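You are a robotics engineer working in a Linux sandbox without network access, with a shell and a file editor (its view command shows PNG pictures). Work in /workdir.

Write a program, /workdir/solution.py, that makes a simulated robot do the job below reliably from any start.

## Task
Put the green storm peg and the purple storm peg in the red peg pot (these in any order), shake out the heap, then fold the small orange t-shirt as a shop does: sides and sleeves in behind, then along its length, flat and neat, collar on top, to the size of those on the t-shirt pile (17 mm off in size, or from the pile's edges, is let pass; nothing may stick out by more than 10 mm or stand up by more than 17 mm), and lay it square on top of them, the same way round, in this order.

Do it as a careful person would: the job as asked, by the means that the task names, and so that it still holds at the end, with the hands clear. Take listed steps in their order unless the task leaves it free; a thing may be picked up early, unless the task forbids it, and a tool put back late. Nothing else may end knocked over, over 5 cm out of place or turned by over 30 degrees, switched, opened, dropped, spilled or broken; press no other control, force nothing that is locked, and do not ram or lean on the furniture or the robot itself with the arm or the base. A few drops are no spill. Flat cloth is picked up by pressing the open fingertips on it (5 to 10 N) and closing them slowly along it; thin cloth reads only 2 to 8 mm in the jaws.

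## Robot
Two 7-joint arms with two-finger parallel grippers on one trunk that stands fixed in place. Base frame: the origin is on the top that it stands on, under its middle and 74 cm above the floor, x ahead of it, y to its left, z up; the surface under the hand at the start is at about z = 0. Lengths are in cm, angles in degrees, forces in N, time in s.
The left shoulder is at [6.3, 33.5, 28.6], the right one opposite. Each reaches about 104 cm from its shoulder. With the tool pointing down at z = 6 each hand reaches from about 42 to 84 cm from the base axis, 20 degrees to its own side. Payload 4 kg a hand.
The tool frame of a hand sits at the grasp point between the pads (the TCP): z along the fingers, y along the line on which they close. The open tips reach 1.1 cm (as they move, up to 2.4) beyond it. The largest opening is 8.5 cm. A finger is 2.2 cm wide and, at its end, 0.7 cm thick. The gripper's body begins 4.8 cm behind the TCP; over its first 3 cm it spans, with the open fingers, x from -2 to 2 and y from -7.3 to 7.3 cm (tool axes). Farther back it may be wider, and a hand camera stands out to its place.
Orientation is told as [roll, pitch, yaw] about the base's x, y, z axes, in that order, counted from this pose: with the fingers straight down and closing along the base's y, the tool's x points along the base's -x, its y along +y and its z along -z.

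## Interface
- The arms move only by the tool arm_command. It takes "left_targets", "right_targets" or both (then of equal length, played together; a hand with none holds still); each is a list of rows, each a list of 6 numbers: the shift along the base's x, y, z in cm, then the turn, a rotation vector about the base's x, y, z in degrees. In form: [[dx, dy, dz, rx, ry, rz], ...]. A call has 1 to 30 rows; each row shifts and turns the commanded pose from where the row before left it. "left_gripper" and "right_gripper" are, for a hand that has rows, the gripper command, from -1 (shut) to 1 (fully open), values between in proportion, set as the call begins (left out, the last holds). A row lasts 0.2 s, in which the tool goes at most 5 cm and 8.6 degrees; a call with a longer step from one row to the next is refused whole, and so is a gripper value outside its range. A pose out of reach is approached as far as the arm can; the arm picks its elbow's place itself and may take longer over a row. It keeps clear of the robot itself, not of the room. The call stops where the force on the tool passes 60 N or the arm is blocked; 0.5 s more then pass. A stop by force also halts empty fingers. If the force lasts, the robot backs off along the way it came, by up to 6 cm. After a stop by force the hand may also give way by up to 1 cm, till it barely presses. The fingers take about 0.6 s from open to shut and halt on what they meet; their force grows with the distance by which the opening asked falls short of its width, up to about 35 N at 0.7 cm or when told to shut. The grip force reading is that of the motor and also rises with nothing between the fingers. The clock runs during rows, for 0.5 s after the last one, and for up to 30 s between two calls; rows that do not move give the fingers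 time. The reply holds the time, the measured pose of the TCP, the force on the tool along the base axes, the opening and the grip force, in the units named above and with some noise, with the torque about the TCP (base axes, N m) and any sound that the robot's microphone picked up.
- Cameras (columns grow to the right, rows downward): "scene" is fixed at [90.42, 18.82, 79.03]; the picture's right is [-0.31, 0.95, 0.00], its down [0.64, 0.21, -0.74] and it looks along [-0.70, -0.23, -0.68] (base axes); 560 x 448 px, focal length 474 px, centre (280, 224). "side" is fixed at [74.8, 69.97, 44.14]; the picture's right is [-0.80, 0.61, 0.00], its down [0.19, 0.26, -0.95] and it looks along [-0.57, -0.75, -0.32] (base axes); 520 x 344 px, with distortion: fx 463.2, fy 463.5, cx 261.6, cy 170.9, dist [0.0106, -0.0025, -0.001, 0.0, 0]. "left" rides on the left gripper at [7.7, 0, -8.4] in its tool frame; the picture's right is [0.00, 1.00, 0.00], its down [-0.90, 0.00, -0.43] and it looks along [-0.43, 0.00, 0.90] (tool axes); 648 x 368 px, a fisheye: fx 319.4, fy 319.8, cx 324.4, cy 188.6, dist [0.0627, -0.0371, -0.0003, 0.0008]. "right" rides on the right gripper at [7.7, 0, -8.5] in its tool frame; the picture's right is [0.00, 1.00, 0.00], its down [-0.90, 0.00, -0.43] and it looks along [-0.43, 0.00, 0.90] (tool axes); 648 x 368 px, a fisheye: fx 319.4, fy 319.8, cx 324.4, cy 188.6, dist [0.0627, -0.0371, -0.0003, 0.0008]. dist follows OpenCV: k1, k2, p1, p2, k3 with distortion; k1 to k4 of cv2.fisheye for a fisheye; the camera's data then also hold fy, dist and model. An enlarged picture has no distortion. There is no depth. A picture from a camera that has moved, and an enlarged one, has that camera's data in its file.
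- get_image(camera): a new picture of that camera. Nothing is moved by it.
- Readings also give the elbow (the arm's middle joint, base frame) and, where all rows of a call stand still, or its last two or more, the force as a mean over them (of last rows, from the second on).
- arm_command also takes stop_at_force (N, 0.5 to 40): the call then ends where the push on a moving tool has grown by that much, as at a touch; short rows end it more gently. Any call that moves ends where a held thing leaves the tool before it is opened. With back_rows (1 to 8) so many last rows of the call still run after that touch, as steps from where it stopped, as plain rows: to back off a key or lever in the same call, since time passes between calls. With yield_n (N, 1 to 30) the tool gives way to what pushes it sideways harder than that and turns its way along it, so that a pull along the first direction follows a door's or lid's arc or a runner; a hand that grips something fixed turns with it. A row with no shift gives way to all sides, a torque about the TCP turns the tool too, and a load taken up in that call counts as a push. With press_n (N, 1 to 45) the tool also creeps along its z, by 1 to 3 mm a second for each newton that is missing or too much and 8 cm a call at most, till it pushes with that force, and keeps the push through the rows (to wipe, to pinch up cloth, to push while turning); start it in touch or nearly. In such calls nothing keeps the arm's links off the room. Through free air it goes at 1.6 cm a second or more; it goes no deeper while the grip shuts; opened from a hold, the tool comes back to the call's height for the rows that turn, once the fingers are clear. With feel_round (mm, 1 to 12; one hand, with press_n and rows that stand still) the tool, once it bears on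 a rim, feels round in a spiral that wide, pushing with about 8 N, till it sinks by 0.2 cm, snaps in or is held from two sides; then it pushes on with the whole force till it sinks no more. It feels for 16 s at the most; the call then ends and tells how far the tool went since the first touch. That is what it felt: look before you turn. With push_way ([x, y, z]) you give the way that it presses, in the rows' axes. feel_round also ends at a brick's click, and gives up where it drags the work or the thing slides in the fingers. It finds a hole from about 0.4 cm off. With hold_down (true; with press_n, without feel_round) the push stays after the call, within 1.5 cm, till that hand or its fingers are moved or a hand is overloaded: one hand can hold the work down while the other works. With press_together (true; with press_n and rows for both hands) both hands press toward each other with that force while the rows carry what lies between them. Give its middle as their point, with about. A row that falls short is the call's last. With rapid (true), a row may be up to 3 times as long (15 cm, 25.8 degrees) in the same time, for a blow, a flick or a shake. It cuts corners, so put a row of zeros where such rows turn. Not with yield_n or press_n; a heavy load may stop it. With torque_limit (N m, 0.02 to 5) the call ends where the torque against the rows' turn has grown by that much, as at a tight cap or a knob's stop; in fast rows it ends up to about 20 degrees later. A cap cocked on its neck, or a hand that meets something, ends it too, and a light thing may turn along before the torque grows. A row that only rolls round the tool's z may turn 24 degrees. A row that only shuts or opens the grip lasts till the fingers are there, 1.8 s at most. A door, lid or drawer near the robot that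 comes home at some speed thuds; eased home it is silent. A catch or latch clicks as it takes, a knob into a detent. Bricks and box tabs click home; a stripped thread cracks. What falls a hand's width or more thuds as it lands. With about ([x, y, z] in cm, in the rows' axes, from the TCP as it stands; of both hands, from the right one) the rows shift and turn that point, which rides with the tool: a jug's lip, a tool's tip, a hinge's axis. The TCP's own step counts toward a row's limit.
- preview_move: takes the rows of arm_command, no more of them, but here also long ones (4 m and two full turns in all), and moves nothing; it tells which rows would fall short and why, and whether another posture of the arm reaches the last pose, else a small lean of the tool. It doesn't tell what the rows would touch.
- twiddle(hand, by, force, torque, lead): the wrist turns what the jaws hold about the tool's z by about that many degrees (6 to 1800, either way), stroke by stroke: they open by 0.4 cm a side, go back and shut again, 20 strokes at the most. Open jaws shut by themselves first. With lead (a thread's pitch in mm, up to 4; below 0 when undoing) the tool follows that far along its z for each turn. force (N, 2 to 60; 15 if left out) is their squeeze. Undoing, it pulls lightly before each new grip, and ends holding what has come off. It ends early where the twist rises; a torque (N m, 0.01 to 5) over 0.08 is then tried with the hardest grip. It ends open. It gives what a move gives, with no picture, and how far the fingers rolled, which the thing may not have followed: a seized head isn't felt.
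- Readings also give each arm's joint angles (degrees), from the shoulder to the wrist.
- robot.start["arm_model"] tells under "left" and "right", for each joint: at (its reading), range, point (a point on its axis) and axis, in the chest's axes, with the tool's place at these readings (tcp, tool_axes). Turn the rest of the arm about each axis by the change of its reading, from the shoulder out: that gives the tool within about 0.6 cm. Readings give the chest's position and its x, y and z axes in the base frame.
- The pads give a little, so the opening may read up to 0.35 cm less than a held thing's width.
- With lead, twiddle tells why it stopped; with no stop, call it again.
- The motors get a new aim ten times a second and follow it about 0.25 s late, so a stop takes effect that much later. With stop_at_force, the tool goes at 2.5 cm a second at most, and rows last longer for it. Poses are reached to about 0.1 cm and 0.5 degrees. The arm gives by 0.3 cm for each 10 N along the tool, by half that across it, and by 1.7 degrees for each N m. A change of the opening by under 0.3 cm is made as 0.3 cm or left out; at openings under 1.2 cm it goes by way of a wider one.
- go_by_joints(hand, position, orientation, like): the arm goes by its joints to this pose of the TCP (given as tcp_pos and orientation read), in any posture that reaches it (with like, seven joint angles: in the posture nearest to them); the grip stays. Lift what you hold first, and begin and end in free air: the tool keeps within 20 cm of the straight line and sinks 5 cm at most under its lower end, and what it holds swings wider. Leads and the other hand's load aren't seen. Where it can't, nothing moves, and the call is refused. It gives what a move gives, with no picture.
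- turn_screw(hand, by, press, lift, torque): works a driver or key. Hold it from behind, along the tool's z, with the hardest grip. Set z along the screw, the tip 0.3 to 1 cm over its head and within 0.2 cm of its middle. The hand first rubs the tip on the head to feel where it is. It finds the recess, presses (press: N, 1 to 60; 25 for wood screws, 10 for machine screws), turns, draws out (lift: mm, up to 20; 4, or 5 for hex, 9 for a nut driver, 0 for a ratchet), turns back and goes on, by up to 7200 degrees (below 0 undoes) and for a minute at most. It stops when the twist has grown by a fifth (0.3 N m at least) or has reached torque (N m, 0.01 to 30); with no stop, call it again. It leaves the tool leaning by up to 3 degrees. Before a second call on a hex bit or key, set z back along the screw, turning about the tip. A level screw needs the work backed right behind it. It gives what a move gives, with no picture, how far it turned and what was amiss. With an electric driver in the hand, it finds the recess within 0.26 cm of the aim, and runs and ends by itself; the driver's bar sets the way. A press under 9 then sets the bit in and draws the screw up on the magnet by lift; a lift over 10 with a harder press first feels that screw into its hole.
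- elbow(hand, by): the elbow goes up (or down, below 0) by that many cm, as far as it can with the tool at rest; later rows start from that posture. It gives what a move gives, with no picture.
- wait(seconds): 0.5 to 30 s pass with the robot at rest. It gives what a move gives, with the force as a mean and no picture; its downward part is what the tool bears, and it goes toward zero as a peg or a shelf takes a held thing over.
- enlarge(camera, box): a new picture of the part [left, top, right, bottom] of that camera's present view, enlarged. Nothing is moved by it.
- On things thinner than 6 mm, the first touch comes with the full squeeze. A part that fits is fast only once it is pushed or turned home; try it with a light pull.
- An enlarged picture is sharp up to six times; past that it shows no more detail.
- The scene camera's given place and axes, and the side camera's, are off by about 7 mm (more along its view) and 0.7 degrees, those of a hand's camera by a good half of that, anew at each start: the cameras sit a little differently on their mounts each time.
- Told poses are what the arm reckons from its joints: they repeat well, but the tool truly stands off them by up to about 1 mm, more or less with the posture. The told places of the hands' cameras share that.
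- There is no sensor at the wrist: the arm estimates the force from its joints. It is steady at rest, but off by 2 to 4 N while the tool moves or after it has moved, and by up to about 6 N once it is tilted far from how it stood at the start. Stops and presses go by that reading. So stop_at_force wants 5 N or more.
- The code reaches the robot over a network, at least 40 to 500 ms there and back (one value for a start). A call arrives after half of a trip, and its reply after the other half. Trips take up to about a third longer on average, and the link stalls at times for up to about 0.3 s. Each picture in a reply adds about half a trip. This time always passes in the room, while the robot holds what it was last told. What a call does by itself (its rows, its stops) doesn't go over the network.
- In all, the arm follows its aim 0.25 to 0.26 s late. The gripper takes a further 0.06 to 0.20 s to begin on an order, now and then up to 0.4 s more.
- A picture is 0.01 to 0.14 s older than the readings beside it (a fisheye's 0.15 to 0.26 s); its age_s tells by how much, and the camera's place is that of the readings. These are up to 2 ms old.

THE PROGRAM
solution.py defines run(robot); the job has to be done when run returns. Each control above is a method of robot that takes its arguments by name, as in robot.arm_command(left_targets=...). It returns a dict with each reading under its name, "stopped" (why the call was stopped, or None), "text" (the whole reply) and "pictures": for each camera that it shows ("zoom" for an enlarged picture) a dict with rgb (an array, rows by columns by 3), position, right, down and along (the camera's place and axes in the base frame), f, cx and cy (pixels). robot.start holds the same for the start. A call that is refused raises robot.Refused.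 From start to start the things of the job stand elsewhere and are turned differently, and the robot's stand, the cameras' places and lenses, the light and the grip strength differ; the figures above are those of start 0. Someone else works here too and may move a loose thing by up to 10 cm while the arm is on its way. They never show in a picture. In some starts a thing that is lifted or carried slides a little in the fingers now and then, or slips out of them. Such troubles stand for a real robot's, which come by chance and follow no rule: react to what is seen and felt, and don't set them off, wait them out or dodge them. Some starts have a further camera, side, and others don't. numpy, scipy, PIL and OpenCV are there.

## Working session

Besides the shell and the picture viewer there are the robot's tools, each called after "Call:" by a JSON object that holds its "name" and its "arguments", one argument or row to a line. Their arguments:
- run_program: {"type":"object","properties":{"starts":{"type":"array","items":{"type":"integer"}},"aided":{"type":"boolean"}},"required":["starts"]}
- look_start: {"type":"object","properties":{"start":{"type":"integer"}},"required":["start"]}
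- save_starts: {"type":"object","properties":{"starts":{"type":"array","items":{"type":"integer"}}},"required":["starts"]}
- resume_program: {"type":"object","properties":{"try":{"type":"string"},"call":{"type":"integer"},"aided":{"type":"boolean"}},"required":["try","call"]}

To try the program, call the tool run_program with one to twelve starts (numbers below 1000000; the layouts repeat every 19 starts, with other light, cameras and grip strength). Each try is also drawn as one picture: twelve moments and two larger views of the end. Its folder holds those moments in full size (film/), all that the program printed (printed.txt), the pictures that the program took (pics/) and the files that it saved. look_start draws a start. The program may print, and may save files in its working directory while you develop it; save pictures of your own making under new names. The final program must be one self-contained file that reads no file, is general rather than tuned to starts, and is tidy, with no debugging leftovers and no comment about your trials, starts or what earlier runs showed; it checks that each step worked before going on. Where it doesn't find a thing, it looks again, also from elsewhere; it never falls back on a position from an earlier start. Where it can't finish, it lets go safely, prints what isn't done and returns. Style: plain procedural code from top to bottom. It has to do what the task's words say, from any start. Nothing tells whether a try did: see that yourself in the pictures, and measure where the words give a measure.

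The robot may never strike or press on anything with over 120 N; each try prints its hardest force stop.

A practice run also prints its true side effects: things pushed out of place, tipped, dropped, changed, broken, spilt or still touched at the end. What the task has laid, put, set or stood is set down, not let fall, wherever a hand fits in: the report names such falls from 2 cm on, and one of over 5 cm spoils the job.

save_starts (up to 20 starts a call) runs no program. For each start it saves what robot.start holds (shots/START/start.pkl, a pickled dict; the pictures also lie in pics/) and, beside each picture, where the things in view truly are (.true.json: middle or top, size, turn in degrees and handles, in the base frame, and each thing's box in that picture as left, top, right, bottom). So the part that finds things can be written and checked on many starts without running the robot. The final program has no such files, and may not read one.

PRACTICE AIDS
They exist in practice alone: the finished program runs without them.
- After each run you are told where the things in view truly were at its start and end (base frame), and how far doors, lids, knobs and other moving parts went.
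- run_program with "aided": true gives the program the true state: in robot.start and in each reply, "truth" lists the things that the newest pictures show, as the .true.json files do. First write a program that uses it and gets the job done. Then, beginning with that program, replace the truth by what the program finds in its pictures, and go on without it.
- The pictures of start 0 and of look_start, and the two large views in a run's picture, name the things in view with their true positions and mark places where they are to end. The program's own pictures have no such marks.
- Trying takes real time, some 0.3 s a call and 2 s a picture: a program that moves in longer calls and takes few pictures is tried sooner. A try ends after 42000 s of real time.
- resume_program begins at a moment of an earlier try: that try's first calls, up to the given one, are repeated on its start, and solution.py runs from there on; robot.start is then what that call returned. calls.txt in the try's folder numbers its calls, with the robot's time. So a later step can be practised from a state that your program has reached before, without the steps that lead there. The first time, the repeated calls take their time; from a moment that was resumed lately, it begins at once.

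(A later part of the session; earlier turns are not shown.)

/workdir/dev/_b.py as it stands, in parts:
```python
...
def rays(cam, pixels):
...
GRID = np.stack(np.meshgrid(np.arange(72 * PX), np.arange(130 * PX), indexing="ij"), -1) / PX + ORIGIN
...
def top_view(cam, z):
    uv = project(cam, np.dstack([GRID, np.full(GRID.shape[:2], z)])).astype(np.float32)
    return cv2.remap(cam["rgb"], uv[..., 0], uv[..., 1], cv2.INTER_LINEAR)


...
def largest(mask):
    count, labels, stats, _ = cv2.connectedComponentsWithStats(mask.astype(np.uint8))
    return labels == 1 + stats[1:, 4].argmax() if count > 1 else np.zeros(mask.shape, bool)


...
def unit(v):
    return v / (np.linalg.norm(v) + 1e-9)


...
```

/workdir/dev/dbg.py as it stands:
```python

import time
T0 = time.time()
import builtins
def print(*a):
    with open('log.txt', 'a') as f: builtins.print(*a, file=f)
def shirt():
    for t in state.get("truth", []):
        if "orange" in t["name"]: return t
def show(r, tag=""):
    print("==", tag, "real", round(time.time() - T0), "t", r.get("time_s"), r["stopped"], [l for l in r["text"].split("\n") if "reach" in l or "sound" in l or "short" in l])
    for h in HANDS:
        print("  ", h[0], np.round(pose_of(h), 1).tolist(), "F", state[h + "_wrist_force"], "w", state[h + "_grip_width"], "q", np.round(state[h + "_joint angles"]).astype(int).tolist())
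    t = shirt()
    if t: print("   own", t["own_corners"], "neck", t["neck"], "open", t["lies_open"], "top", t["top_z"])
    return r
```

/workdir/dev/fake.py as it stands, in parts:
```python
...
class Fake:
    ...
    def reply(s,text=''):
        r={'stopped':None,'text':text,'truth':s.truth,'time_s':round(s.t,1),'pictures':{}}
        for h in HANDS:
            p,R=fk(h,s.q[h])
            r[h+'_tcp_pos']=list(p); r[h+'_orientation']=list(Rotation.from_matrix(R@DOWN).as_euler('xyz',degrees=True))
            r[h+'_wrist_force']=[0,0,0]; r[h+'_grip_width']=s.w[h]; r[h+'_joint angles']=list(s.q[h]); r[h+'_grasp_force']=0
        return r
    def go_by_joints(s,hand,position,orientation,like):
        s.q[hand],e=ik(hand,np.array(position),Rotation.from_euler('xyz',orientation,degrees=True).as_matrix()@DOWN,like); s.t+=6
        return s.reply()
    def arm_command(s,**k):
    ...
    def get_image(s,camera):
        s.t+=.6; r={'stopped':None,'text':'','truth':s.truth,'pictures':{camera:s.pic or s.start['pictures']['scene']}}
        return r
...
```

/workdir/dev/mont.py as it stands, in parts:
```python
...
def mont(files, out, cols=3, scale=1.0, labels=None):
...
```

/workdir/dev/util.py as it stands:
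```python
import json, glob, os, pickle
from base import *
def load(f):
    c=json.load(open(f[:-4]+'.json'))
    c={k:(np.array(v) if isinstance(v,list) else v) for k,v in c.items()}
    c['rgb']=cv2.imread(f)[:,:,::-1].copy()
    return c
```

View /workdir/v/a.png

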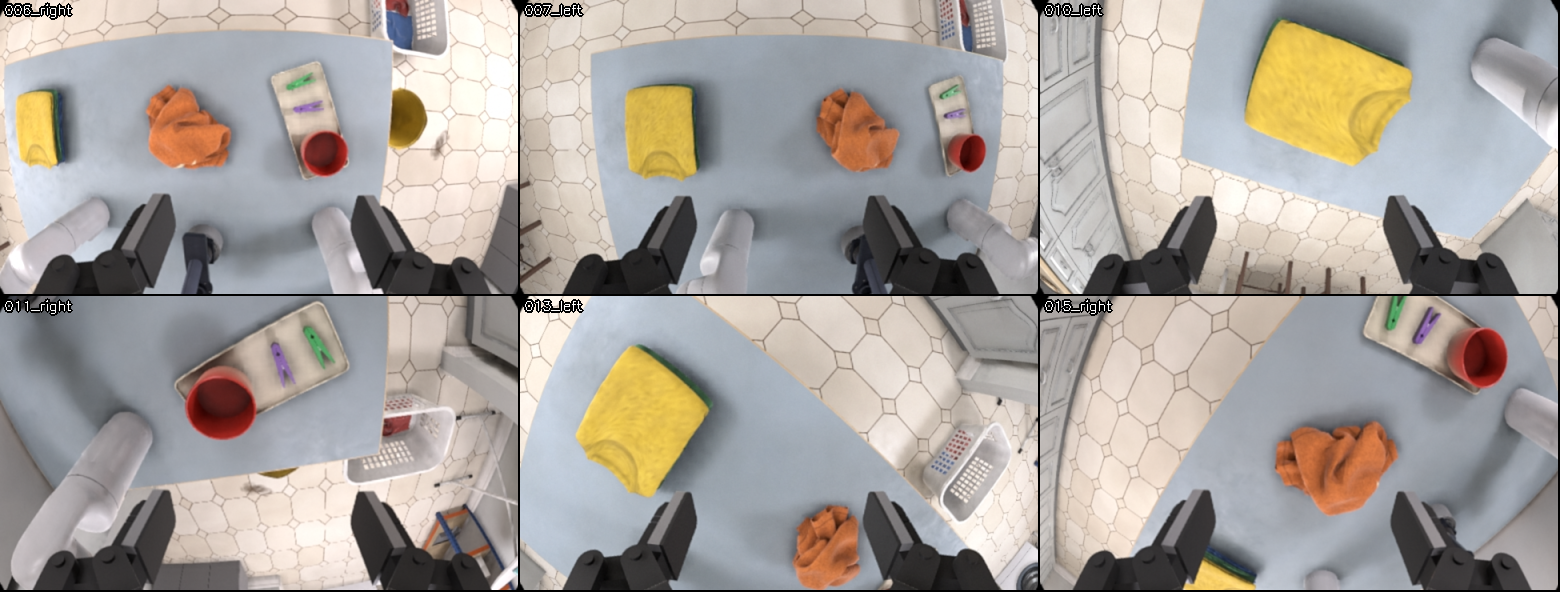

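```bash
cd /workdir/dev; cat > t2.py <<'E'
from _b import *
from util import load
import glob, json, time, itertools
def remounted(cam, fix):
    axes = np.array([cam["right"], cam["down"], cam["along"]])
    turned = Rotation.from_rotvec(fix[3:], degrees=True).as_matrix() @ axes
    return dict(cam, position=cam["position"] + fix[:3] @ axes, right=turned[0], down=turned[1], along=turned[2])
def miss(a,b,pa,pb):
    ra,rb=rays(a,pa),rays(b,pb)
    base=unit(b["position"]-a["position"])
    na,nb=np.cross(base,ra),np.cross(base,rb)
    return np.degrees((na*rb).sum(-1)/np.sqrt((na**2).sum(-1)+(nb**2).sum(-1)))
def calibrate(views):
    sift=cv2.SIFT_create(contrastThreshold=0.015)
    found=[]
    for h,c in views:
        g=cv2.cvtColor(c['rgb'],cv2.COLOR_RGB2GRAY)
        m=np.zeros_like(g); m[:235]=255
        k,d=sift.detectAndCompute(g,m); found.append((np.array([p.pt for p in k])-0.25+OFF,d))
    pairs=[]
    for i,j in itertools.combinations(range(len(views)),2):
        if np.linalg.norm(views[i][1]['position']-views[j][1]['position'])<5: continue
        mm=[(a.queryIdx,a.trainIdx) for a,b in cv2.BFMatcher().knnMatch(found[i][1],found[j][1],k=2) if a.distance<0.8*b.distance]
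        if not mm: continue
        mm=np.array(mm); pa,pb=found[i][0][mm[:,0]],found[j][0][mm[:,1]]
        ok=np.abs(miss(views[i][1],views[j][1],pa,pb))<1.5
        pairs.append((i,j,pa[ok],pb[ok]))
    def res(x):
        cams=[remounted(c,x[:6] if h=='left' else x[6:]) for h,c in views]
        return np.concatenate([miss(cams[i],cams[j],pa,pb) for i,j,pa,pb in pairs]+[x*0.2])
    x=np.zeros(12)
    for s in (0.5,0.1):
        x=optimize.least_squares(res,x,loss='cauchy',f_scale=s).x
    r=res(x)
    print('n',len(r),'inl',(np.abs(r)<0.15).sum(),'med0',np.median(np.abs(res(x*0))).round(3),'med',np.median(np.abs(r)).round(3),x.round(2))
    return {'left':x[:6],'right':x[6:]}
np.set_printoptions(suppress=True,linewidth=200)
for OFF in (0,0.5):
 for s in (0,1,2,3,7,9):
    fs=sorted(f for f in glob.glob(f'../runs/005_start{s}/pics/0[01]*.png') if f.endswith(('left.png','right.png')))
    views=[(f.split('_')[-1][:-4],load(f)) for f in fs]
    t=time.time(); fix=calibrate(views); 
    T={}
    for f in glob.glob(f'/workdir/shots/{s}/pics/*.true.json'):
        for t_ in json.load(open(f))['things']: T[t_['name']]=t_
    tr=np.array(T['red peg pot']['centre'][:2]); out=[]
    for h,c in views[2:]:
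        e=[]
        for cc in (c,remounted(c,fix[h])):
            hh,ss,vv=cv2.split(cv2.cvtColor(top_view(cc,1.4),cv2.COLOR_RGB2HSV))
            m=largest((hh>115)&(hh<155)&(ss>60)&(np.linalg.norm(GRID-T['purple storm peg']['centre'][:2],axis=-1)<6))
            if m.sum()<150: break
            box=cv2.minAreaRect(GRID[m].astype('f4'))
            e.append((np.array(box[0])-T['purple storm peg']['centre'][:2]).round(2))
        if len(e)==2: out.append(f'{h[0]} {e[0]}->{e[1]}')
    print(s,round(time.time()-t,1),' '.join(out))
E
python3 t2.py
```

```text
n 1248 inl 861 med0 0.236 med 0.066 [ 0.18  0.09  0.39 -0.01 -0.25  0.16  0.11  0.06 -0.33 -0.07  0.31  0.17]
0 3.0 r [-0.1 -0.2]->[0.05 0.09] r [ 0.05 -0.11]->[ 0.18 -0.06] l [0.12 0.77]->[0.15 0.69]
n 818 inl 526 med0 0.314 med 0.078 [ 0.11 -0.31  1.11  0.36 -0.11  0.28  0.4  -0.16  0.15 -0.33  0.53  0.25]
1 3.7 r [-0.5 -0.1]->[-0.   0.1] l [-0.1 -0.1]->[-0.1  0.6] r [-0.1 -0.5]->[-0.1 -0.1] r [-0.15 -0.06]->[-0.2 -0.2] l [ 0.33 -0.06]->[-0.   0.4]
n 976 inl 570 med0 0.226 med 0.103 [ 0.02 -0.13  0.34  0.02 -0.34  0.01  0.06 -0.01 -0.18  0.23 -0.13 -0.09]
2 2.9 r [0.15 0.45]->[-0.05  0.25] l [-0.12  0.94]->[-0.01  0.67] r [-0.18  0.31]->[-0.14  0.18] r [0.12 0.16]->[-0.18  0.06] l [-0.14  0.78]->[-0.04  0.58]
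n 833 inl 478 med0 0.263 med 0.113 [-0.23 -0.21 -0.   -0.28 -0.11  0.26 -0.35  0.08 -0.78  0.04  0.17 -0.09]
3 4.3 r [ 0.26 -0.2 ]->[0.2 0.2] l [-0.52  0.21]->[0.25 0.38] r [ 0.35 -0.11]->[-0.02 -0.02] r [-0.1   0.17]->[ 0.02 -0.01] l [-0.45  0.05]->[0.17 0.43]
n 1420 inl 880 med0 0.312 med 0.079 [-0.04 -0.07 -0.23 -0.2  -0.2  -0.11 -0.07 -0.08  0.51  0.3   0.26  0.5 ]
7 3.4 r [ 0.18 -0.33]->[-0.05  0.19] l [-0.25  1.45]->[-0.04  0.96] r [0.55 0.39]->[0.09 0.21] r [-0.52 -0.73]->[0.04 0.01] l [-0.35  1.17]->[-0.18  0.83]
n 1226 inl 649 med0 0.263 med 0.132 [-0.03 -0.42  0.37 -0.03  0.08 -0.15 -0.06 -0.03 -0.43 -0.28 -0.1  -0.39]
9 4.8 r [-0.35  0.41]->[0.02 0.18] l [-0.19 -0.02]->[-0.03  0.58] r [-0.15 -0.19]->[0.02 0.09] r [-0.06  0.54]->[0.04 0.02] l [-0.21  0.22]->[-0.05  0.61]
n 1253 inl 858 med0 0.216 med 0.067 [ 0.17  0.08  0.41 -0.1  -0.17  0.17  0.1   0.05 -0.3  -0.17  0.4   0.17]
0 3.1 r [-0.1 -0.2]->[0.21 0.08] r [ 0.05 -0.11]->[-0.02  0.06] l [0.12 0.77]->[0.28 0.66]
n 815 inl 529 med0 0.287 med 0.076 [ 0.11 -0.31  1.12  0.25 -0.03  0.29  0.4  -0.17  0.16 -0.43  0.62  0.24]
1 3.2 r [-0.5 -0.1]->[0.1 0.1] l [-0.1 -0.1]->[0.12 0.86] r [-0.1 -0.5]->[-0.2 -0.1] r [-0.15 -0.06]->[-0.  -0.1] l [ 0.33 -0.06]->[-0.   0.6]
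n 979 inl 571 med0 0.199 med 0.104 [ 0.01 -0.14  0.36 -0.07 -0.26  0.02  0.06 -0.03 -0.16  0.14 -0.03 -0.1 ]
2 3.0 r [0.15 0.45]->[0.14 0.3 ] l [-0.12  0.94]->[0.12 0.86] r [-0.18  0.31]->[-0.02  0.22] r [0.12 0.16]->[0.11 0.12] l [-0.14  0.78]->[0.18 0.62]
n 833 inl 481 med0 0.296 med 0.114 [-0.23 -0.22 -0.   -0.37 -0.03  0.26 -0.35  0.08 -0.78 -0.05  0.26 -0.1 ]
3 4.1 r [ 0.26 -0.2 ]->[0.39 0.21] l [-0.52  0.21]->[0.22 0.56] r [ 0.35 -0.11]->[0.16 0.01] r [-0.1   0.17]->[ 0.26 -0.04] l [-0.45  0.05]->[0.23 0.43]
n 1418 inl 883 med0 0.359 med 0.08 [-0.05 -0.08 -0.21 -0.3  -0.11 -0.1  -0.08 -0.1   0.54  0.21  0.35  0.49]
7 3.2 r [ 0.18 -0.33]->[0.05 0.19] l [-0.25  1.45]->[-0.08  1.01] r [0.55 0.39]->[0.  0.2] r [-0.52 -0.73]->[0.05 0.06] l [-0.35  1.17]->[0.1  0.88]
n 1220 inl 646 med0 0.283 med 0.132 [-0.04 -0.42  0.4  -0.13  0.17 -0.14 -0.06 -0.04 -0.4  -0.37 -0.01 -0.4 ]
9 3.5 r [-0.35  0.41]->[0.1  0.26] l [-0.19 -0.02]->[0.22 0.66] r [-0.15 -0.19]->[0.07 0.1 ] r [-0.06  0.54]->[-0.04  0.14] l [-0.21  0.22]->[0.21 0.73]
```

```bash
cd /workdir/dev; mkdir -p old; cp base.py vis.py dbg.py fake.py old/; cp base.py base0.py; sed -i 's/from base import/from base0 import/' kin.py util.py top0.py
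cat > p1_arms.py <<'E'
"""Pegs into their pot; then a heaped t-shirt is shaken out, folded and laid on the pile.

Lengths are in cm, angles in degrees. Points and directions on the table are complex numbers x + iy.
"""
import itertools

import cv2
import numpy as np
from scipy import ndimage, optimize
from scipy.spatial import cKDTree
from scipy.spatial.transform import Rotation

HANDS = ("left", "right")
SIDE = {"left": 1, "right": -1}
OTHER = {"left": "right", "right": "left"}
SHOULDER = {"left": 6 + 33j, "right": 6 - 33j}
SHOULDER_Z, UPPER_ARM, FOREARM, HAND = 28.6, 42.1, 31.4, 33.3
TIP = 2.3  # the fingertips' reach beyond the TCP
DOWN = np.diag([-1.0, 1.0, -1.0])
OPEN = 8.5

readings = {}
mounts = {hand: np.zeros(6) for hand in HANDS}
table = {}


class Setback(Exception):
    """A step did not work."""


# ---------------------------------------------------------------- arms

def unit(v):
    return v / (abs(v) + 1e-9)


def turn(degrees):
    return np.exp(1j * np.radians(degrees))


def wrap(angle):
    return (angle + 180) % 360 - 180


def pose(point, z, yaw, lean=0j):
    """Where the fingertips are, the hand's yaw, and the way and angle that the fingers lean."""
    return np.array([point.real, point.imag, z, yaw, lean.real, lean.imag])


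def spot(p):
    return p[0] + 1j * p[1]


def raised(p, by):
    return p + [0, 0, by, 0, 0, 0]


def tool_axes(p):
    lean = Rotation.from_rotvec([p[5], -p[4], 0], degrees=True)
    return (lean * Rotation.from_euler("z", p[3], degrees=True)).as_matrix() @ DOWN


def tcp(p):
    return p[:3] - TIP * tool_axes(p)[:, 2]


def easy_yaw(hand, point):
    """The yaw at which the last joint is in the middle of its range."""
    return 180 + np.angle(point - SHOULDER[hand], deg=True)


def pose_of(hand):
    axes = Rotation.from_euler("xyz", readings[hand + "_orientation"], degrees=True).as_matrix() @ DOWN
    along = axes[:, 2]
    lean = unit(spot(along)) * np.degrees(np.arctan2(abs(spot(along)), -along[2]))
    level = Rotation.from_rotvec([-lean.imag, lean.real, 0], degrees=True).as_matrix() @ axes @ DOWN
    tip = readings[hand + "_tcp_pos"] + TIP * along
    about = easy_yaw(hand, spot(tip - HAND * along)) - readings[hand + "_joint angles"][6]
    return pose(spot(tip), tip[2], about + wrap(np.angle(spot(level[:, 0]), deg=True) - about), lean)


def leaned(hand, p, way=None, most=60):
    """The pose, leaned along a way as little as the arm needs to get there; None if that does not help."""
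    way = unit(spot(p) - SHOULDER[hand]) if way is None else way
    leans = spot(p[4:]) + way * np.array(sorted(range(-most, most + 1), key=abs))
    out, down = leans / (abs(leans) + 1e-9) * np.sin(np.radians(abs(leans))), np.cos(np.radians(abs(leans)))
    level, height = spot(p) - HAND * out - SHOULDER[hand], p[2] + HAND * down - SHOULDER_Z
    far = np.hypot(abs(level), height)
    bend = np.arccos(np.clip((FOREARM ** 2 + far ** 2 - UPPER_ARM ** 2) / (2 * FOREARM * far), -1, 1))
    rise = np.arctan2(height, abs(level)) - bend
    wrist = np.cos(rise) * (out / unit(level)).real - np.sin(rise) * down
    good = (far > 26) & (far < 71) & (abs(level) > 14) & (wrist > np.cos(np.radians(111)))
    return pose(spot(p), p[2], p[3], leans[good.argmax()]) if good.any() else None


def within_reach(hand, p):
    better = leaned(hand, p)
    return p if better is None else better


def note(reply):
    readings.update({k: v for k, v in reply.items() if k != "pictures"})
    return reply


def jaws(width):
    return float(np.clip(2 * width / OPEN - 1, -1, 1))


def row_between(a, b):
    rotation = Rotation.from_matrix(tool_axes(b) @ tool_axes(a).T).as_rotvec(degrees=True)
    return [float(v) for v in np.r_[tcp(b) - tcp(a), rotation]]


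def move(robot, ways, widths=None, step=4.4, twist=8.2, **options):
    """Take each hand through its poses, all hands in step. True if no stop cut that short."""
    last = {h: pose_of(h) for h in ways}
    wished = dict(last)
    rows = {h: [] for h in ways}
    legs = len(next(iter(ways.values())))
    for leg, pace in enumerate(np.broadcast_to(step, legs)):
        lines = {h: np.array([last[h]] + [within_reach(h, p) for p in np.linspace(wished[h], ways[h][leg], 9)[1:]]) for h in ways}
        shifts = np.diff(list(lines.values()), axis=1)
        effort = np.maximum(np.linalg.norm(shifts[..., :3], axis=2) / pace, np.linalg.norm(shifts[..., 3:], axis=2) / twist)
        clock = np.r_[0, np.cumsum(effort.max(0) + 1e-6)]
        ticks = np.linspace(0, clock[-1], int(np.ceil(clock[-1])) + 1)
        for h, line in lines.items():
            line = np.array([np.interp(ticks, clock, column) for column in line.T]).T
            rows[h] += [row_between(a, b) for a, b in zip(line, line[1:])]
            last[h], wished[h] = line[-1], ways[h][leg]
    for first in range(0, len(rows[h]), 30):
        call = {h + "_targets": r[first:first + 30] for h, r in rows.items()}
        call.update({h + "_gripper": jaws(w) for h, w in (widths or {}).items()})
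        if note(robot.arm_command(**call, **options))["stopped"]:
            return False
    return True


def arrived(goals, within=1.0):
    return all(np.linalg.norm(pose_of(h)[:3] - p[:3]) < within for h, p in goals.items())


def grip(robot, hands, width, rows=1, **options):
    call = {h + "_targets": [[0.0] * 6] * rows for h in hands}
    call.update({h + "_gripper": jaws(width) for h in hands})
    note(robot.arm_command(**call, **options))


def swing_to(robot, hand, p):
    """Go by joints, into the arm's ordinary posture."""
    s = SIDE[hand]
    angles = Rotation.from_matrix(tool_axes(p) @ DOWN).as_euler("xyz", degrees=True)
    note(robot.go_by_joints(hand=hand, position=tcp(p).tolist(), orientation=angles.tolist(),
                            like=[20 * s, 10, -10 * s, 85, 0, 70, 0]))


def yaws_for(hand, points, closings, others=()):
    """Yaws that close the jaws along these directions at these points, easy on the wrist and with room for the camera."""
    points = np.array(points)
    yaws = np.degrees(np.unwrap(np.angle(closings))) - 90
    obstacles = np.array([0j, *SHOULDER.values(), *others])

    def cost(choice):
        room = abs((points - 8 * turn(choice))[:, None] - obstacles).min()
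        return abs(choice - easy_yaw(hand, points)).max() + 25 * max(0, 13 - room)

    return min((yaws + 180 * k for k in range(-1, 5)), key=cost)


E
cat > p2_see.py <<'E'
# ---------------------------------------------------------------- cameras

PX = 5  # pixels per cm in views from above
CORNER = -4 - 62j
GRID = CORNER + (np.arange(78 * PX)[:, None] + 1j * np.arange(140 * PX)) / PX

# Hue range, least saturation.
ORANGE, YELLOW, RED = (6, 17, 105), (19, 34, 100), (168, 185, 100)
PEGS = {"green": (45, 82, 65), "purple": (122, 160, 55)}


def remounted(cam, fix):
    axes = np.array([cam["right"], cam["down"], cam["along"]])
    right, down, along = Rotation.from_rotvec(fix[3:], degrees=True).as_matrix() @ axes
    return dict(cam, position=cam["position"] + fix[:3] @ axes, right=right, down=down, along=along)


def picture(robot, hand):
    return remounted(robot.get_image(camera=hand)["pictures"][hand], mounts[hand])


def lens(cam, angle):
    return 1 + sum(k * angle ** (2 * n + 2) for n, k in enumerate(cam["dist"]))


def project(cam, points, z):
    d = np.stack([points.real, points.imag, np.full(points.shape, z)], -1) - cam["position"]
    off = d @ cam["right"] + 1j * (d @ cam["down"])
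    angle = np.arctan2(abs(off), d @ cam["along"])
    off = unit(off) * np.where(angle < 1.3, angle * lens(cam, angle), 99)
    return np.float32(cam["cx"] + cam["f"] * off.real), np.float32(cam["cy"] + cam["fy"] * off.imag)


def rays(cam, pixels):
    off = (pixels[:, 0] - cam["cx"]) / cam["f"] + 1j * (pixels[:, 1] - cam["cy"]) / cam["fy"]
    angle = abs(off)
    for _ in range(6):
        angle = abs(off) / lens(cam, angle)
    off = unit(off) * np.sin(angle)
    return np.c_[off.real, off.imag, np.cos(angle)] @ np.array([cam["right"], cam["down"], cam["along"]])


def from_above(cam, z):
    """The picture redrawn as a map of the level z."""
    return cv2.remap(cam["rgb"], *project(cam, GRID, z), cv2.INTER_LINEAR)


def ray_gap(a, b, in_a, in_b):
    """By what angle the rays of matched pixels in two pictures miss each other."""
    line = b["position"] - a["position"]
    ray_b = rays(b, in_b)
    across_a, across_b = np.cross(line, rays(a, in_a)), np.cross(line, ray_b)
    return np.degrees((across_a * ray_b).sum(1) / np.sqrt((across_a ** 2 + across_b ** 2).sum(1)))


def calibrate(views):
    """Find how the hand cameras sit on their mounts, from features that several views share."""
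    sift = cv2.SIFT_create(contrastThreshold=0.015)
    features = []
    for _, cam in views:
        grey = cv2.cvtColor(cam["rgb"], cv2.COLOR_RGB2GRAY)
        points, looks = sift.detectAndCompute(grey[:len(grey) * 2 // 3 - 10], None)  # above the fingers
        features.append((np.array([p.pt for p in points]), looks))
    pairs = []
    for i, j in itertools.combinations(range(len(views)), 2):
        if min(len(features[i][0]), len(features[j][0])) < 10:
            continue
        best = cv2.BFMatcher().knnMatch(features[i][1], features[j][1], k=2)
        best = [a for a, b in best if a.distance < 0.8 * b.distance]
        in_i, in_j = features[i][0][[m.queryIdx for m in best]], features[j][0][[m.trainIdx for m in best]]
        near = abs(ray_gap(views[i][1], views[j][1], in_i, in_j)) < 1.5
        pairs.append((i, j, in_i[near], in_j[near]))

    def gaps(fixes):
        cams = [remounted(cam, fixes[:6] if hand == "left" else fixes[6:]) for hand, cam in views]
        return np.concatenate([ray_gap(cams[i], cams[j], a, b) for i, j, a, b in pairs] + [0.1 * fixes] * 6)

    fixes = np.zeros(12)
    for scale in (0.5, 0.1):
        fixes = optimize.least_squares(gaps, fixes, loss="cauchy", f_scale=scale).x
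    mounts.update(left=fixes[:6], right=fixes[6:])


# ---------------------------------------------------------------- shapes

def disc(radius):
    return cv2.getStructuringElement(cv2.MORPH_ELLIPSE, (2 * int(radius * PX) + 1,) * 2)


def grown(mask, radius):
    return cv2.dilate(np.uint8(mask), disc(radius)) > 0


def coloured(view, colour):
    low, high, saturation = colour
    h, s, v = cv2.split(cv2.cvtColor(view, cv2.COLOR_RGB2HSV).astype(np.int16))
    return ((h - low) % 180 <= high - low) & (s > saturation) & (v > 30)


def blob(mask, thinnest):
    """The largest patch that is somewhere at least so thick, without its holes."""
    count, labels, stats, _ = cv2.connectedComponentsWithStats(cv2.morphologyEx(np.uint8(mask), cv2.MORPH_OPEN, disc(thinnest / 2)))
    core = labels == 1 + stats[1:, cv2.CC_STAT_AREA].argmax() if count > 1 else labels > 0
    return ndimage.binary_fill_holes(mask & grown(core, thinnest * 0.6))


def area(mask):
    return mask.sum() / PX ** 2


def evenly(corners, gap=0.5):
    """Points at even gaps along a closed line."""
    line = np.r_[corners, corners[0]]
    gone = np.r_[0, np.cumsum(abs(np.diff(line)))]
    return np.interp(np.arange(0, gone[-1], gap), gone, line)


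def outline(mask):
    """The mask's border, anticlockwise."""
    border = max(cv2.findContours(np.uint8(mask), cv2.RETR_EXTERNAL, cv2.CHAIN_APPROX_NONE)[0], key=len)[:, 0]
    line = ndimage.gaussian_filter1d(GRID[border[:, 1], border[:, 0]], 1.5, mode="wrap")
    line = line if (line.conj() * np.roll(line, -1)).imag.sum() > 0 else line[::-1]
    return evenly(line - 0.5j / PX * unit(np.roll(line, -1) - np.roll(line, 1)))


def flat(points):
    return np.c_[points.real, points.imag]


def box(points):
    """Middle, long direction, length and width of the least rectangle round the points."""
    (x, y), (a, b), angle = cv2.minAreaRect(np.float32(flat(points)))
    return x + 1j * y, turn(angle + 90 * (a < b)), max(a, b), min(a, b)


def align(shape, points, weights):
    """The origin and heading that lay the shape's points best on their partners."""
    a, b = np.average(shape, weights=weights), np.average(points, weights=weights)
    heading = unit((weights * (points - b) * (shape - a).conj()).sum())
    return b - heading * a, heading


def fit(shape, border, headings):
    """Lay a shape's outline on a border, heeding the parts that match; gives origin, heading and each point's miss."""
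    tree, results = cKDTree(flat(border)), []
    for heading in headings:
        origin = border.mean() - heading * shape.mean()
        for scale in np.geomspace(5, 0.5, 25):
            miss, nearest = tree.query(flat(origin + heading * shape))
            origin, heading = align(shape, border[nearest], 1 / (1 + (miss / scale) ** 2) ** 2)
        results.append((origin, heading, miss))
    return min(results, key=lambda result: np.minimum(result[2], 1.5).sum())


# ---------------------------------------------------------------- things

POT_RIM, POT_RADIUS, PILE_TOP = 6.4, 5.1, 6.3


def find_table_edge(cam):
    profile = np.median(from_above(cam, 0)[:, abs(GRID[0].imag - 8) < 22], axis=1)
    change = np.linalg.norm(profile[4:] - profile[:-4], axis=1)
    x = GRID[2:-2, 0].real
    change[x < 44] = 0
    return x[(change > max(14, 0.3 * change[x < 66].max())).argmax()]


def find_pot(cam, region):
    mask = blob(coloured(from_above(cam, POT_RIM), RED) & region, 1.5)
    if area(mask) < 40:
        return None
    hull = cv2.fillConvexPoly(np.zeros(mask.shape, np.uint8), cv2.convexHull(cv2.findNonZero(np.uint8(mask))), 1)
    depth = cv2.distanceTransform(hull, cv2.DIST_L2, cv2.DIST_MASK_PRECISE) / PX
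    return GRID[depth > depth.max() - 0.15].mean() if abs(depth.max() - POT_RADIUS) < 0.8 else None


def find_peg(cam, name, region):
    """Middle, long direction and length of what shows of a peg."""
    mask = coloured(from_above(cam, 1.5), PEGS[name]) & region
    mask = blob(cv2.morphologyEx(np.uint8(mask), cv2.MORPH_CLOSE, disc(0.4)) > 0, 0.8)
    return box(GRID[mask])[:3] if 2 < area(mask) < 28 else None


def find_pile(cam, region):
    """Middle of the pile's top shirt, the direction of its collar, its length and width."""
    mask = blob(coloured(from_above(cam, PILE_TOP - 0.8), YELLOW) & region, 3)
    if area(mask) < 300:
        return None
    middle, heading, length, width = box(outline(mask))
    own = (GRID[mask] - middle) / heading
    collar = np.sign((own.real < 2 - length / 2).sum() - (own.real > length / 2 - 2).sum())  # the neck leaves its end emptier
    return middle, heading * (collar or 1), length, width


def find_cloth(cam, z=0.3):
    mask = blob(coloured(from_above(cam, z), ORANGE), 1.6)
    if area(mask) < 60:
        raise Setback("the shirt is not in view")
    return mask


# The shirt's left half, from the middle of the neck to the middle of the hem; the collar points along +1.
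HALF = np.array([-1.7, -1.3 + 3j, 5.5j, -4.2 + 13.8j, -11.2 + 24.6j, -19.1 + 19.4j, -17.9 + 16j, -43 + 15.2j, -43])
SLEEVE_TOP, SLEEVE_LOW, HEM_CORNER = HALF[4], HALF[5], HALF[7]
LENGTH = 43
SHIRT = evenly(np.r_[HALF, HALF[-2:0:-1].conj()])


def find_neck(border):
    """Origin and heading of the shirt's top, the border's point in the middle of the neck, and how badly it fits."""
    steps = np.arange(-30, 31)
    weights = np.where(abs(steps) < 16, 1, 0.3)
    results = []
    for k in range(len(border)):
        piece = border[(k + steps) % len(border)]
        origin, heading = align(SHIRT[steps], piece, weights)
        results.append((origin, heading, k, np.average(abs(origin + heading * SHIRT[steps] - piece) ** 2, weights=weights) ** 0.5))
    return min(results, key=lambda result: result[3])


E
cat p1_arms.py p2_see.py > _b.py
cat > t3.py <<'E'
from _b import *
from util import load
from mont import mont
import glob,json
np.set_printoptions(precision=2,suppress=True)
def px(p): return (int(round((p.imag-CORNER.imag)*PX)),int(round((p.real-CORNER.real)*PX)))
ims=[];lab=[]
for d in sorted(glob.glob('../runs/005*')):
    for f in sorted(glob.glob(d+'/pics/0[5-8]*_left.png')):
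        cam=load(f); m=find_cloth(cam); b=outline(m); o,h,k,e=find_neck(b)
        v=from_above(cam,.3)[:,:,::-1].copy()
        for p in o+h*SHIRT[-45:][::2]: cv2.circle(v,px(p),1,(255,0,0),-1)
        for p in o+h*SHIRT[:45][::2]: cv2.circle(v,px(p),1,(255,0,0),-1)
        o,h,miss=fit(SHIRT,b,turn(np.arange(0,360,45)))
        for p in o+h*SHIRT[::2]: cv2.circle(v,px(p),1,(0,255,0),-1)
        ims.append(v[40:330,190:520]); lab.append(f'{d[-1]} {e:.2f} {np.median(miss):.2f} {miss.max():.1f}')
mont(ims,'../v/a.png',5,1,lab)
for d in sorted(glob.glob('../runs/004*')):
    r,l=load(glob.glob(d+'/pics/006_right.png')[0]),load(glob.glob(d+'/pics/007_left.png')[0])
    e=find_table_edge(l); reg=GRID.real<e
    print(d[12:],round(e,1),round(find_table_edge(r),1),np.round(find_pot(r,reg),1),[np.round(find_peg(r,n,reg&(GRID.imag<10))[0],1) for n in PEGS],[ (np.round(a,1),round(np.angle(b,deg=True)),round(c,1),round(d,1)) for a,b,c,d in [find_pile(l,reg)]])
E
python3 t3.py | sed 's/np.complex128//g'; python3 -c "
import pickle
print(pickle.load(open('/workdir/shots/0/start.pkl','rb'))['arm_model']['left']['range'])"
```

```text
start0 61.4 62.8 (32.2-29.6j) [(48.2-31.8j), (42.3-30.9j)] [((37.7+47.4j), 177, 22.2, 18.3)]
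start1 61.8 62.4 (26.9-25.5j) [(43.1-24.2j), (37.1-24.4j)] [((34+49.4j), -150, 22.2, 18.3)]
start10 61.6 62.4 (22.3-32.8j) [(38.2-35.8j), (32.5-34.7j)] [((28+45.2j), -163, 22.1, 18.2)]
start11 62.0 62.6 (27-24.9j) [(43.3-24.1j), (37.2-23.9j)] [((36.3+43.4j), 176, 22.1, 18.2)]
start15 61.8 62.8 (29.2-20j) [(44.5-25.8j), (38.9-23.5j)] [((34.9+48.4j), -171, 21.4, 17.7)]
start18 61.6 62.8 (29.5-33.7j) [(44.7-28.6j), (39-30.2j)] [((40.2+37j), -170, 21.6, 18.0)]
start2 61.8 62.4 (23.5-24.6j) [(39.1-27.5j), (33.4-26.5j)] [((35.6+49.6j), 160, 22.1, 18.1)]
start3 52.8 62.6 (26.5-25.8j) [(42-29.7j), (36.4-28.2j)] [((27.8+47.8j), -176, 22.0, 18.1)]
start5 61.8 62.8 (27.7-23.5j) [(43.5-25.7j), (37.9-24.8j)] [((39.6+42.8j), -175, 21.4, 18.0)]
start6 61.6 62.4 (21.3-33.3j) [(37.3-31.3j), (31.4-31.9j)] [((32.8+43.3j), -155, 22.0, 18.2)]
start7 61.6 62.4 (26-29.1j) [(41.3-23.8j), (35.5-25.5j)] [((30.6+49.5j), 180, 21.9, 18.0)]
start9 62.2 62.6 (25.1-26j) [(41-27.5j), (35.2-27.1j)] [((32.2+51.1j), -149, 21.7, 17.9)]
[[-175.0, 175.0], [-126.0, 126.0], [-175.0, 175.0], [2.0, 145.0], [-175.0, 175.0], [-117.0, 117.0], [-175.0, 175.0]]
```

View /workdir/v/a.png

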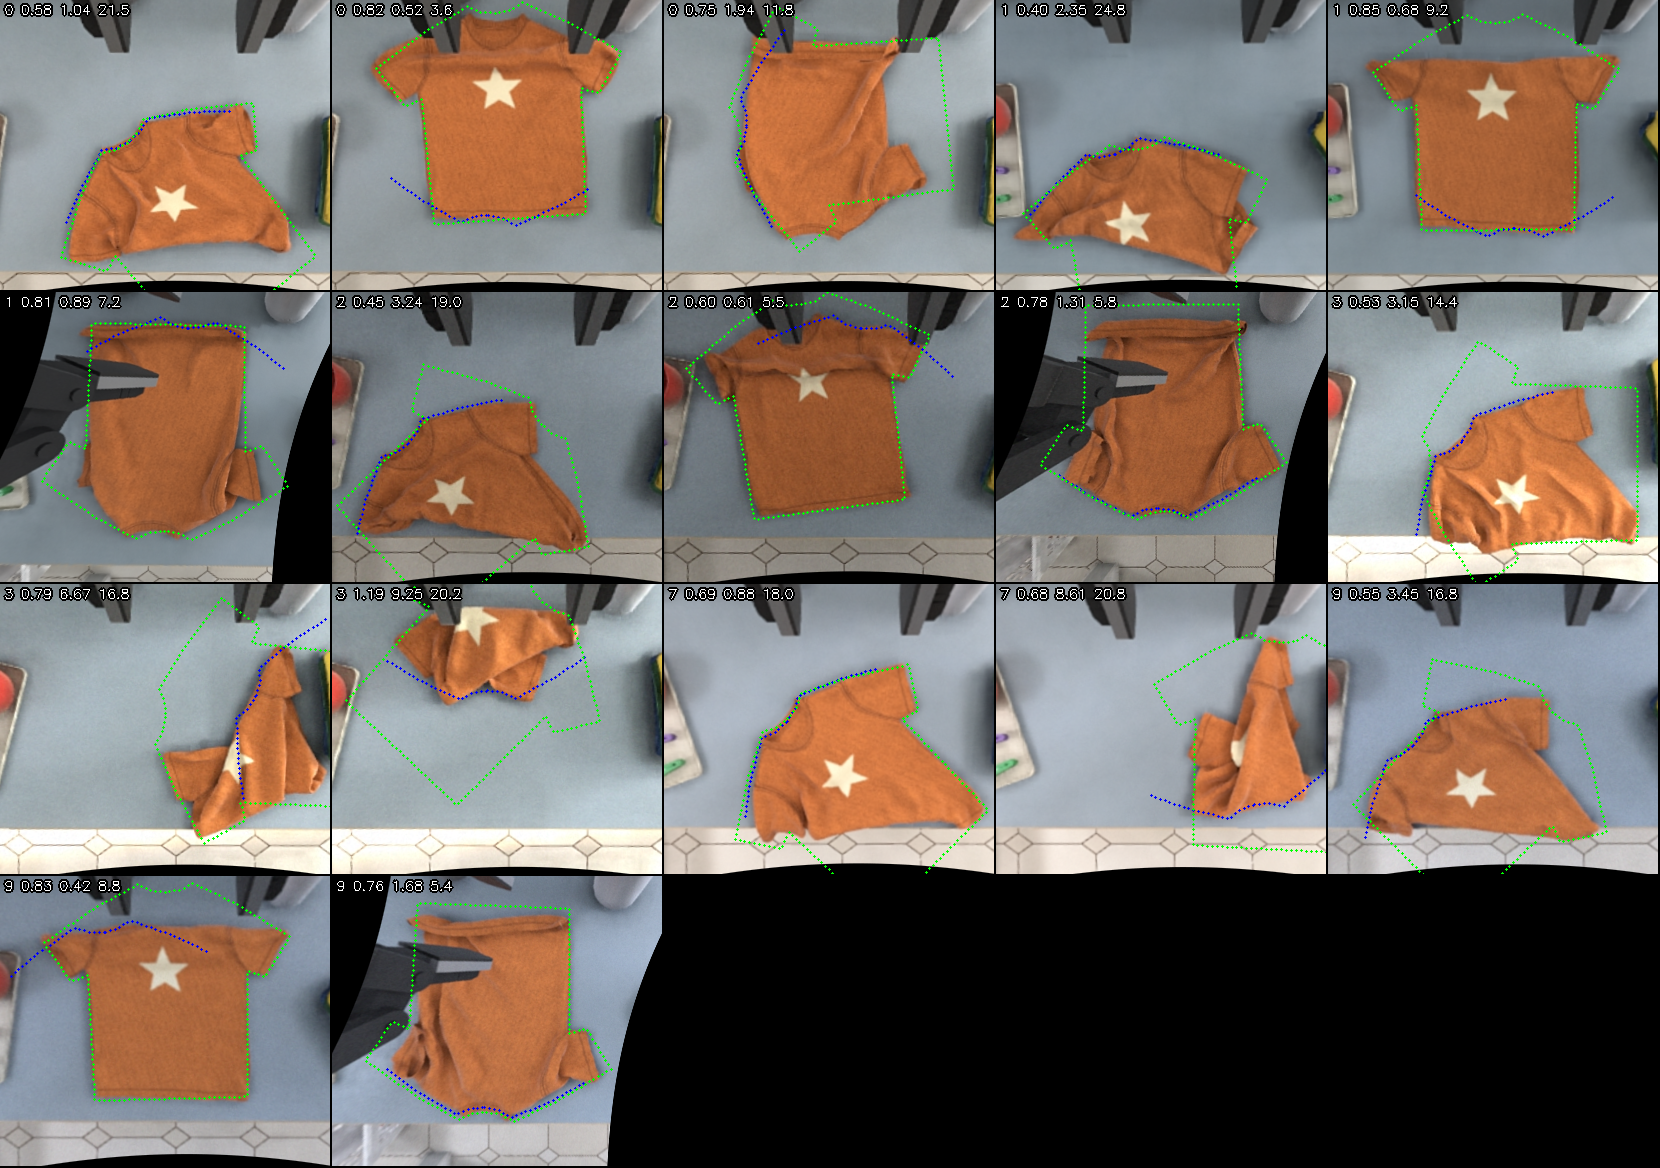

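```bash
cd /workdir/dev; python3 - <<'E'
s=open('p2_see.py').read()
s=s.replace('''    change[x < 44] = 0
    return x[(change > max(14, 0.3 * change[x < 66].max())).argmax()]''','''    return x[((change > 14) & (x > 44)).argmax()] + 0.3''')
s=s[:s.index('def find_neck')]+'''def find_neck(border):
    """Origin and heading of the shirt's top, the border's point in the middle of the neck, and how badly it fits."""
    def placed(k, reach):
        steps = np.arange(-2 * reach, 2 * reach + 1)
        piece = border[(k + steps) % len(border)]
        origin, heading = align(SHIRT[steps], piece, np.ones(len(steps)))
        return origin, heading, np.std(origin + heading * SHIRT[steps] - piece)

    misfits = [placed(k, 8)[2] + 0.25 * placed(k, 18)[2] for k in range(len(border))]
    k = int(np.argmin(misfits))
    return *placed(k, 18)[:2], k, misfits[k]


'''
open('p2_see.py','w').write(s)
E
cat p1_arms.py p2_see.py > _b.py; sed -i "s/ims.append(v\[40:330,190:520\]); lab.append(\(.*\))$/print(f[12:],\1)/; s/^mont(.*//" t3.py;  python3 t3.py | sed 's/np.complex128//g' | cut -c1-60; python3 -c "
from _b import *
print(SHIRT[[0,1,-1,-2,12,-12]])"
```

```text
start0/pics/061_left.png 0 0.68 1.04 21.5
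start0/pics/074_left.png 0 0.76 0.52 3.6
start0/pics/087_left.png 0 0.76 1.94 11.8
start1/pics/061_left.png 1 0.43 2.35 24.8
start1/pics/074_left.png 1 0.94 0.68 9.2
start1/pics/087_left.png 1 0.82 0.89 7.2
start2/pics/061_left.png 2 0.51 3.24 19.0
start2/pics/074_left.png 2 0.70 0.61 5.5
start2/pics/087_left.png 2 0.65 1.31 5.8
start3/pics/059_left.png 3 0.52 3.15 14.4
start3/pics/072_left.png 3 0.79 6.67 16.8
start3/pics/085_left.png 3 1.20 9.25 20.2
start7/pics/061_left.png 7 0.80 0.88 18.0
start7/pics/074_left.png 7 0.65 8.61 20.8
start9/pics/061_left.png 9 0.64 3.45 16.8
start9/pics/074_left.png 9 0.91 0.42 8.8
start9/pics/087_left.png 9 0.84 1.68 5.4
start0 58.3 57.9 (32.2-29.6j) [(48.2-31.8j), (42.3-30.9j)] [
start1 58.5 57.5 (26.9-25.5j) [(43.1-24.2j), (37.1-24.4j)] [
start10 52.5 52.9 (22.3-32.8j) [(38.2-35.8j), (32.5-34.7j)] 
start11 58.3 58.3 (27-24.9j) [(43.3-24.1j), (37.2-23.9j)] [(
start15 58.1 46.7 (29.2-20j) [(44.5-25.8j), (38.9-23.5j)] [(
start18 57.3 57.9 (29.5-33.7j) [(44.7-28.6j), (39-30.2j)] [(
start2 52.9 52.9 (23.5-24.6j) [(39.1-27.5j), (33.4-26.5j)] [
start3 52.5 52.9 (26.5-25.8j) [(42-29.7j), (36.4-28.2j)] [((
start5 57.3 57.9 (27.7-23.5j) [(43.5-25.7j), (37.9-24.8j)] [
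start6 53.1 53.3 (21.3-33.3j) [(37.3-31.3j), (31.4-31.9j)] [
start7 52.7 53.5 (26-29.1j) [(41.3-23.8j), (35.5-25.5j)] [((
start9 52.9 52.5 (25.1-26j) [(41-27.5j), (35.2-27.1j)] [((32
[-1.7       +0.j         -1.63391814+0.49561395j -1.66227558-0.28293318j
 -1.59619372-0.77854713j -0.07027741+5.63888155j -0.02717953-5.44773167j]
```

```bash
cd /workdir/dev; cat > t4.py <<'E'
from _b import *
from util import load
import glob
im=np.full((700,1500,3),255,np.uint8)
cols=[(255,0,0),(0,160,0),(0,0,255),(200,0,200),(0,160,160),(160,160,0)]
def tang(c): return np.degrees(np.unwrap(np.angle(np.diff(c))))
st=np.arange(-52,53)
for c,f in zip(cols,sorted(glob.glob('../runs/005*/pics/06[01]_left.png')+glob.glob('../runs/005*3/pics/059_left.png'))):
    b=outline(find_cloth(load(f))); o,h,k,e=find_neck(b)
    w=b[(k+st)%len(b)]; o,h=align(SHIRT[st[36:-36]],w[36:-36],np.ones(33)); w=(w-o)/h
    cv2.polylines(im,[np.int32(np.c_[750+w.imag*28,40-w.real*20])],False,c,1)
    t=tang(w); t-=t[44:60].mean()
    cv2.polylines(im,[np.int32(np.c_[750+st[1:]*14,520-t*2])],False,c,1)
w=SHIRT[st]; cv2.polylines(im,[np.int32(np.c_[750+w.imag*28,40-w.real*20])],False,(0,0,0),2)
t=tang(w); t-=t[44:60].mean(); cv2.polylines(im,[np.int32(np.c_[750+st[1:]*14,520-t*2])],False,(0,0,0),2)
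cv2.imwrite('../v/a.png',im)
E
python3 t4.py
```

```text
(no output)
```

View /workdir/v/a.png

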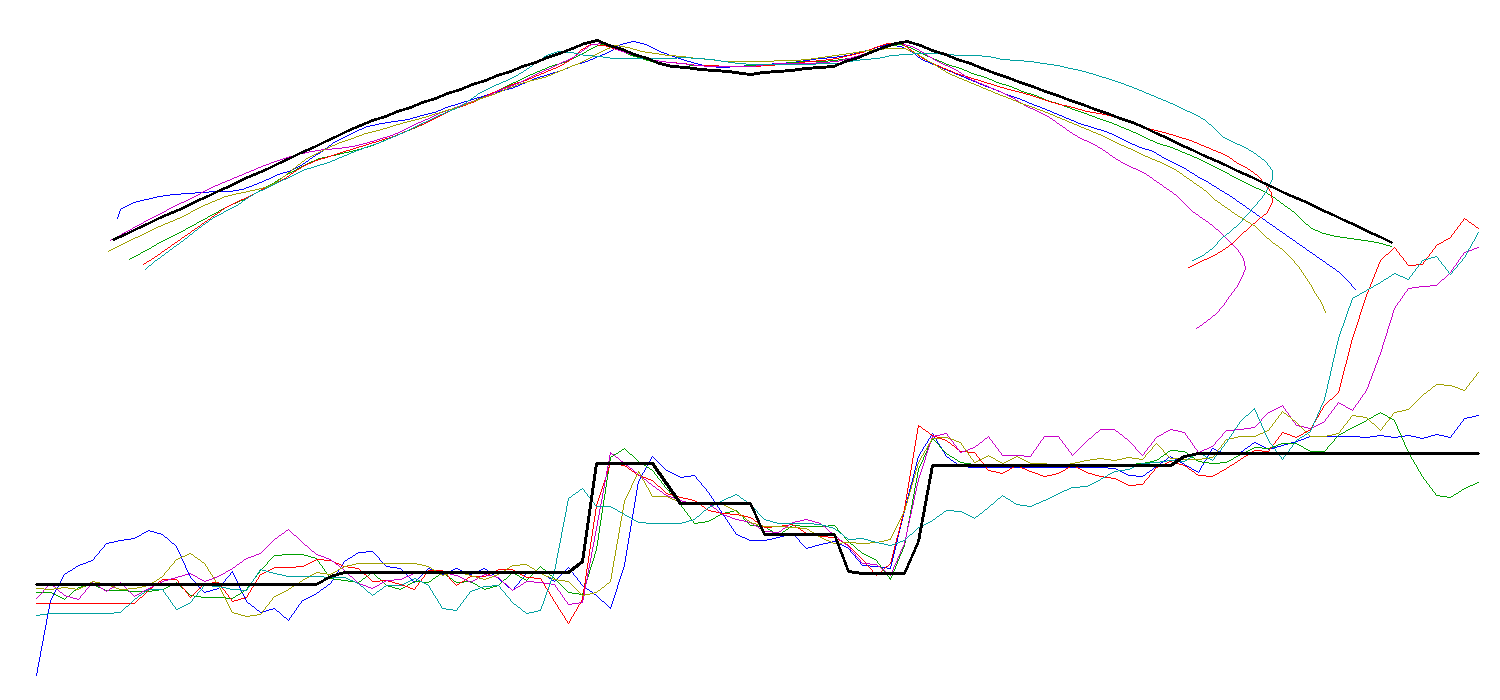

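```bash
cd /workdir/dev; python3 - <<'E'
s=open('p2_see.py').read()
s=s.replace('''    return x[((change > 14) & (x > 44)).argmax()] + 0.3''','''    return x[((change > 14) & (x > 48)).argmax()] + 0.3''')
s=s.replace('''HALF = np.array([-1.7, -1.3 + 3j, 5.5j, -4.2 + 13.8j, -11.2 + 24.6j, -19.1 + 19.4j, -17.9 + 16j, -43 + 15.2j, -43])
SLEEVE_TOP, SLEEVE_LOW, HEM_CORNER = HALF[4], HALF[5], HALF[7]''','''HALF = np.array([-1.3, -1.1 + 3j, 5.3j, -0.9 + 6.4j, -4.5 + 13.8j, -11.2 + 24.6j, -19.1 + 19.4j, -17.9 + 16j, -43 + 15.2j, -43])
SLEEVE_TOP, SLEEVE_LOW, ARMPIT, HEM_CORNER = HALF[5:9]''')
s=s.replace('''    return np.interp(np.arange(0, gone[-1], gap), gone, line)''','''    return np.interp(np.linspace(0, gone[-1], round(gone[-1] / gap), endpoint=False), gone, line)''')
s=s[:s.index('def find_neck')]+'''def course(line):
    return unit(np.roll(line, -1) - np.roll(line, 1))


def find_neck(border):
    """The border's point in the middle of the neck, the collar's direction, and by what angle the border's course differs there."""
    steps = np.arange(-26, 27)
    apart = course(border)[(np.arange(len(border))[:, None] + steps) % len(border)] / course(SHIRT)[steps]
    headings = unit(apart.mean(1))
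    misfits = np.angle(apart / headings[:, None], deg=True).std(1)
    k = misfits.argmin()
    return k, headings[k], misfits[k]


'''
s=s.replace("return evenly(line - 0.5j / PX * unit(np.roll(line, -1) - np.roll(line, 1)))","return evenly(line - 0.5j / PX * course(line))")
c=s[s.index('def course'):s.index('def find_neck')]
s=s.replace(c,'').replace('def outline(mask)',c+'def outline(mask)')
open('p2_see.py','w').write(s)
E
cat p1_arms.py p2_see.py > _b.py; cat > t3.py <<'E'
from _b import *
from util import load
import glob
for d in sorted(glob.glob('../runs/005*')):
    for f in sorted(glob.glob(d+'/pics/0[2-8]*_left.png')):
        b=outline(find_cloth(load(f))); k,h,e=find_neck(b)
        print(f[12:],np.round(b[k]),round(np.angle(h,deg=True)),round(e,1))
E
python3 t3.py
```

```text
start0/pics/027_left.png (50+3j) -4 17.3
start0/pics/045_left.png (47+1j) -14 22.5
start0/pics/061_left.png (32+1j) -144 11.0
start0/pics/074_left.png (48+9j) -1 22.0
start0/pics/087_left.png (51+6j) -5 17.0
start1/pics/027_left.png (50-3j) -5 18.1
start1/pics/045_left.png (33+8j) -177 18.4
start1/pics/061_left.png (34-1j) -163 4.2
start1/pics/074_left.png (50+12j) -2 21.1
start1/pics/087_left.png (52+6j) -7 12.6
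start2/pics/027_left.png (51+3j) -5 14.8
start2/pics/045_left.png (51+12j) 18 15.3
start2/pics/061_left.png (34-9j) -139 5.4
start2/pics/074_left.png (47+12j) 8 22.1
start2/pics/087_left.png (48+9j) 1 12.5
start3/pics/026_left.png (47+1j) -5 21.6
start3/pics/044_left.png (48+0j) -18 20.3
start3/pics/059_left.png (34+2j) -133 7.3
start3/pics/072_left.png (29+25j) -97 24.5
start3/pics/085_left.png (24-3j) -24 29.6
start7/pics/027_left.png (33-6j) -175 15.7
start7/pics/045_left.png (46+5j) -7 20.8
start7/pics/061_left.png (31-0j) -130 9.1
start7/pics/074_left.png (49+28j) 15 22.7
start9/pics/026_left.png (49+1j) -5 18.2
start9/pics/045_left.png (31+6j) 167 15.8
start9/pics/061_left.png (29+3j) -158 12.8
start9/pics/074_left.png (14+11j) 179 21.2
start9/pics/087_left.png (51+7j) -2 17.1
```

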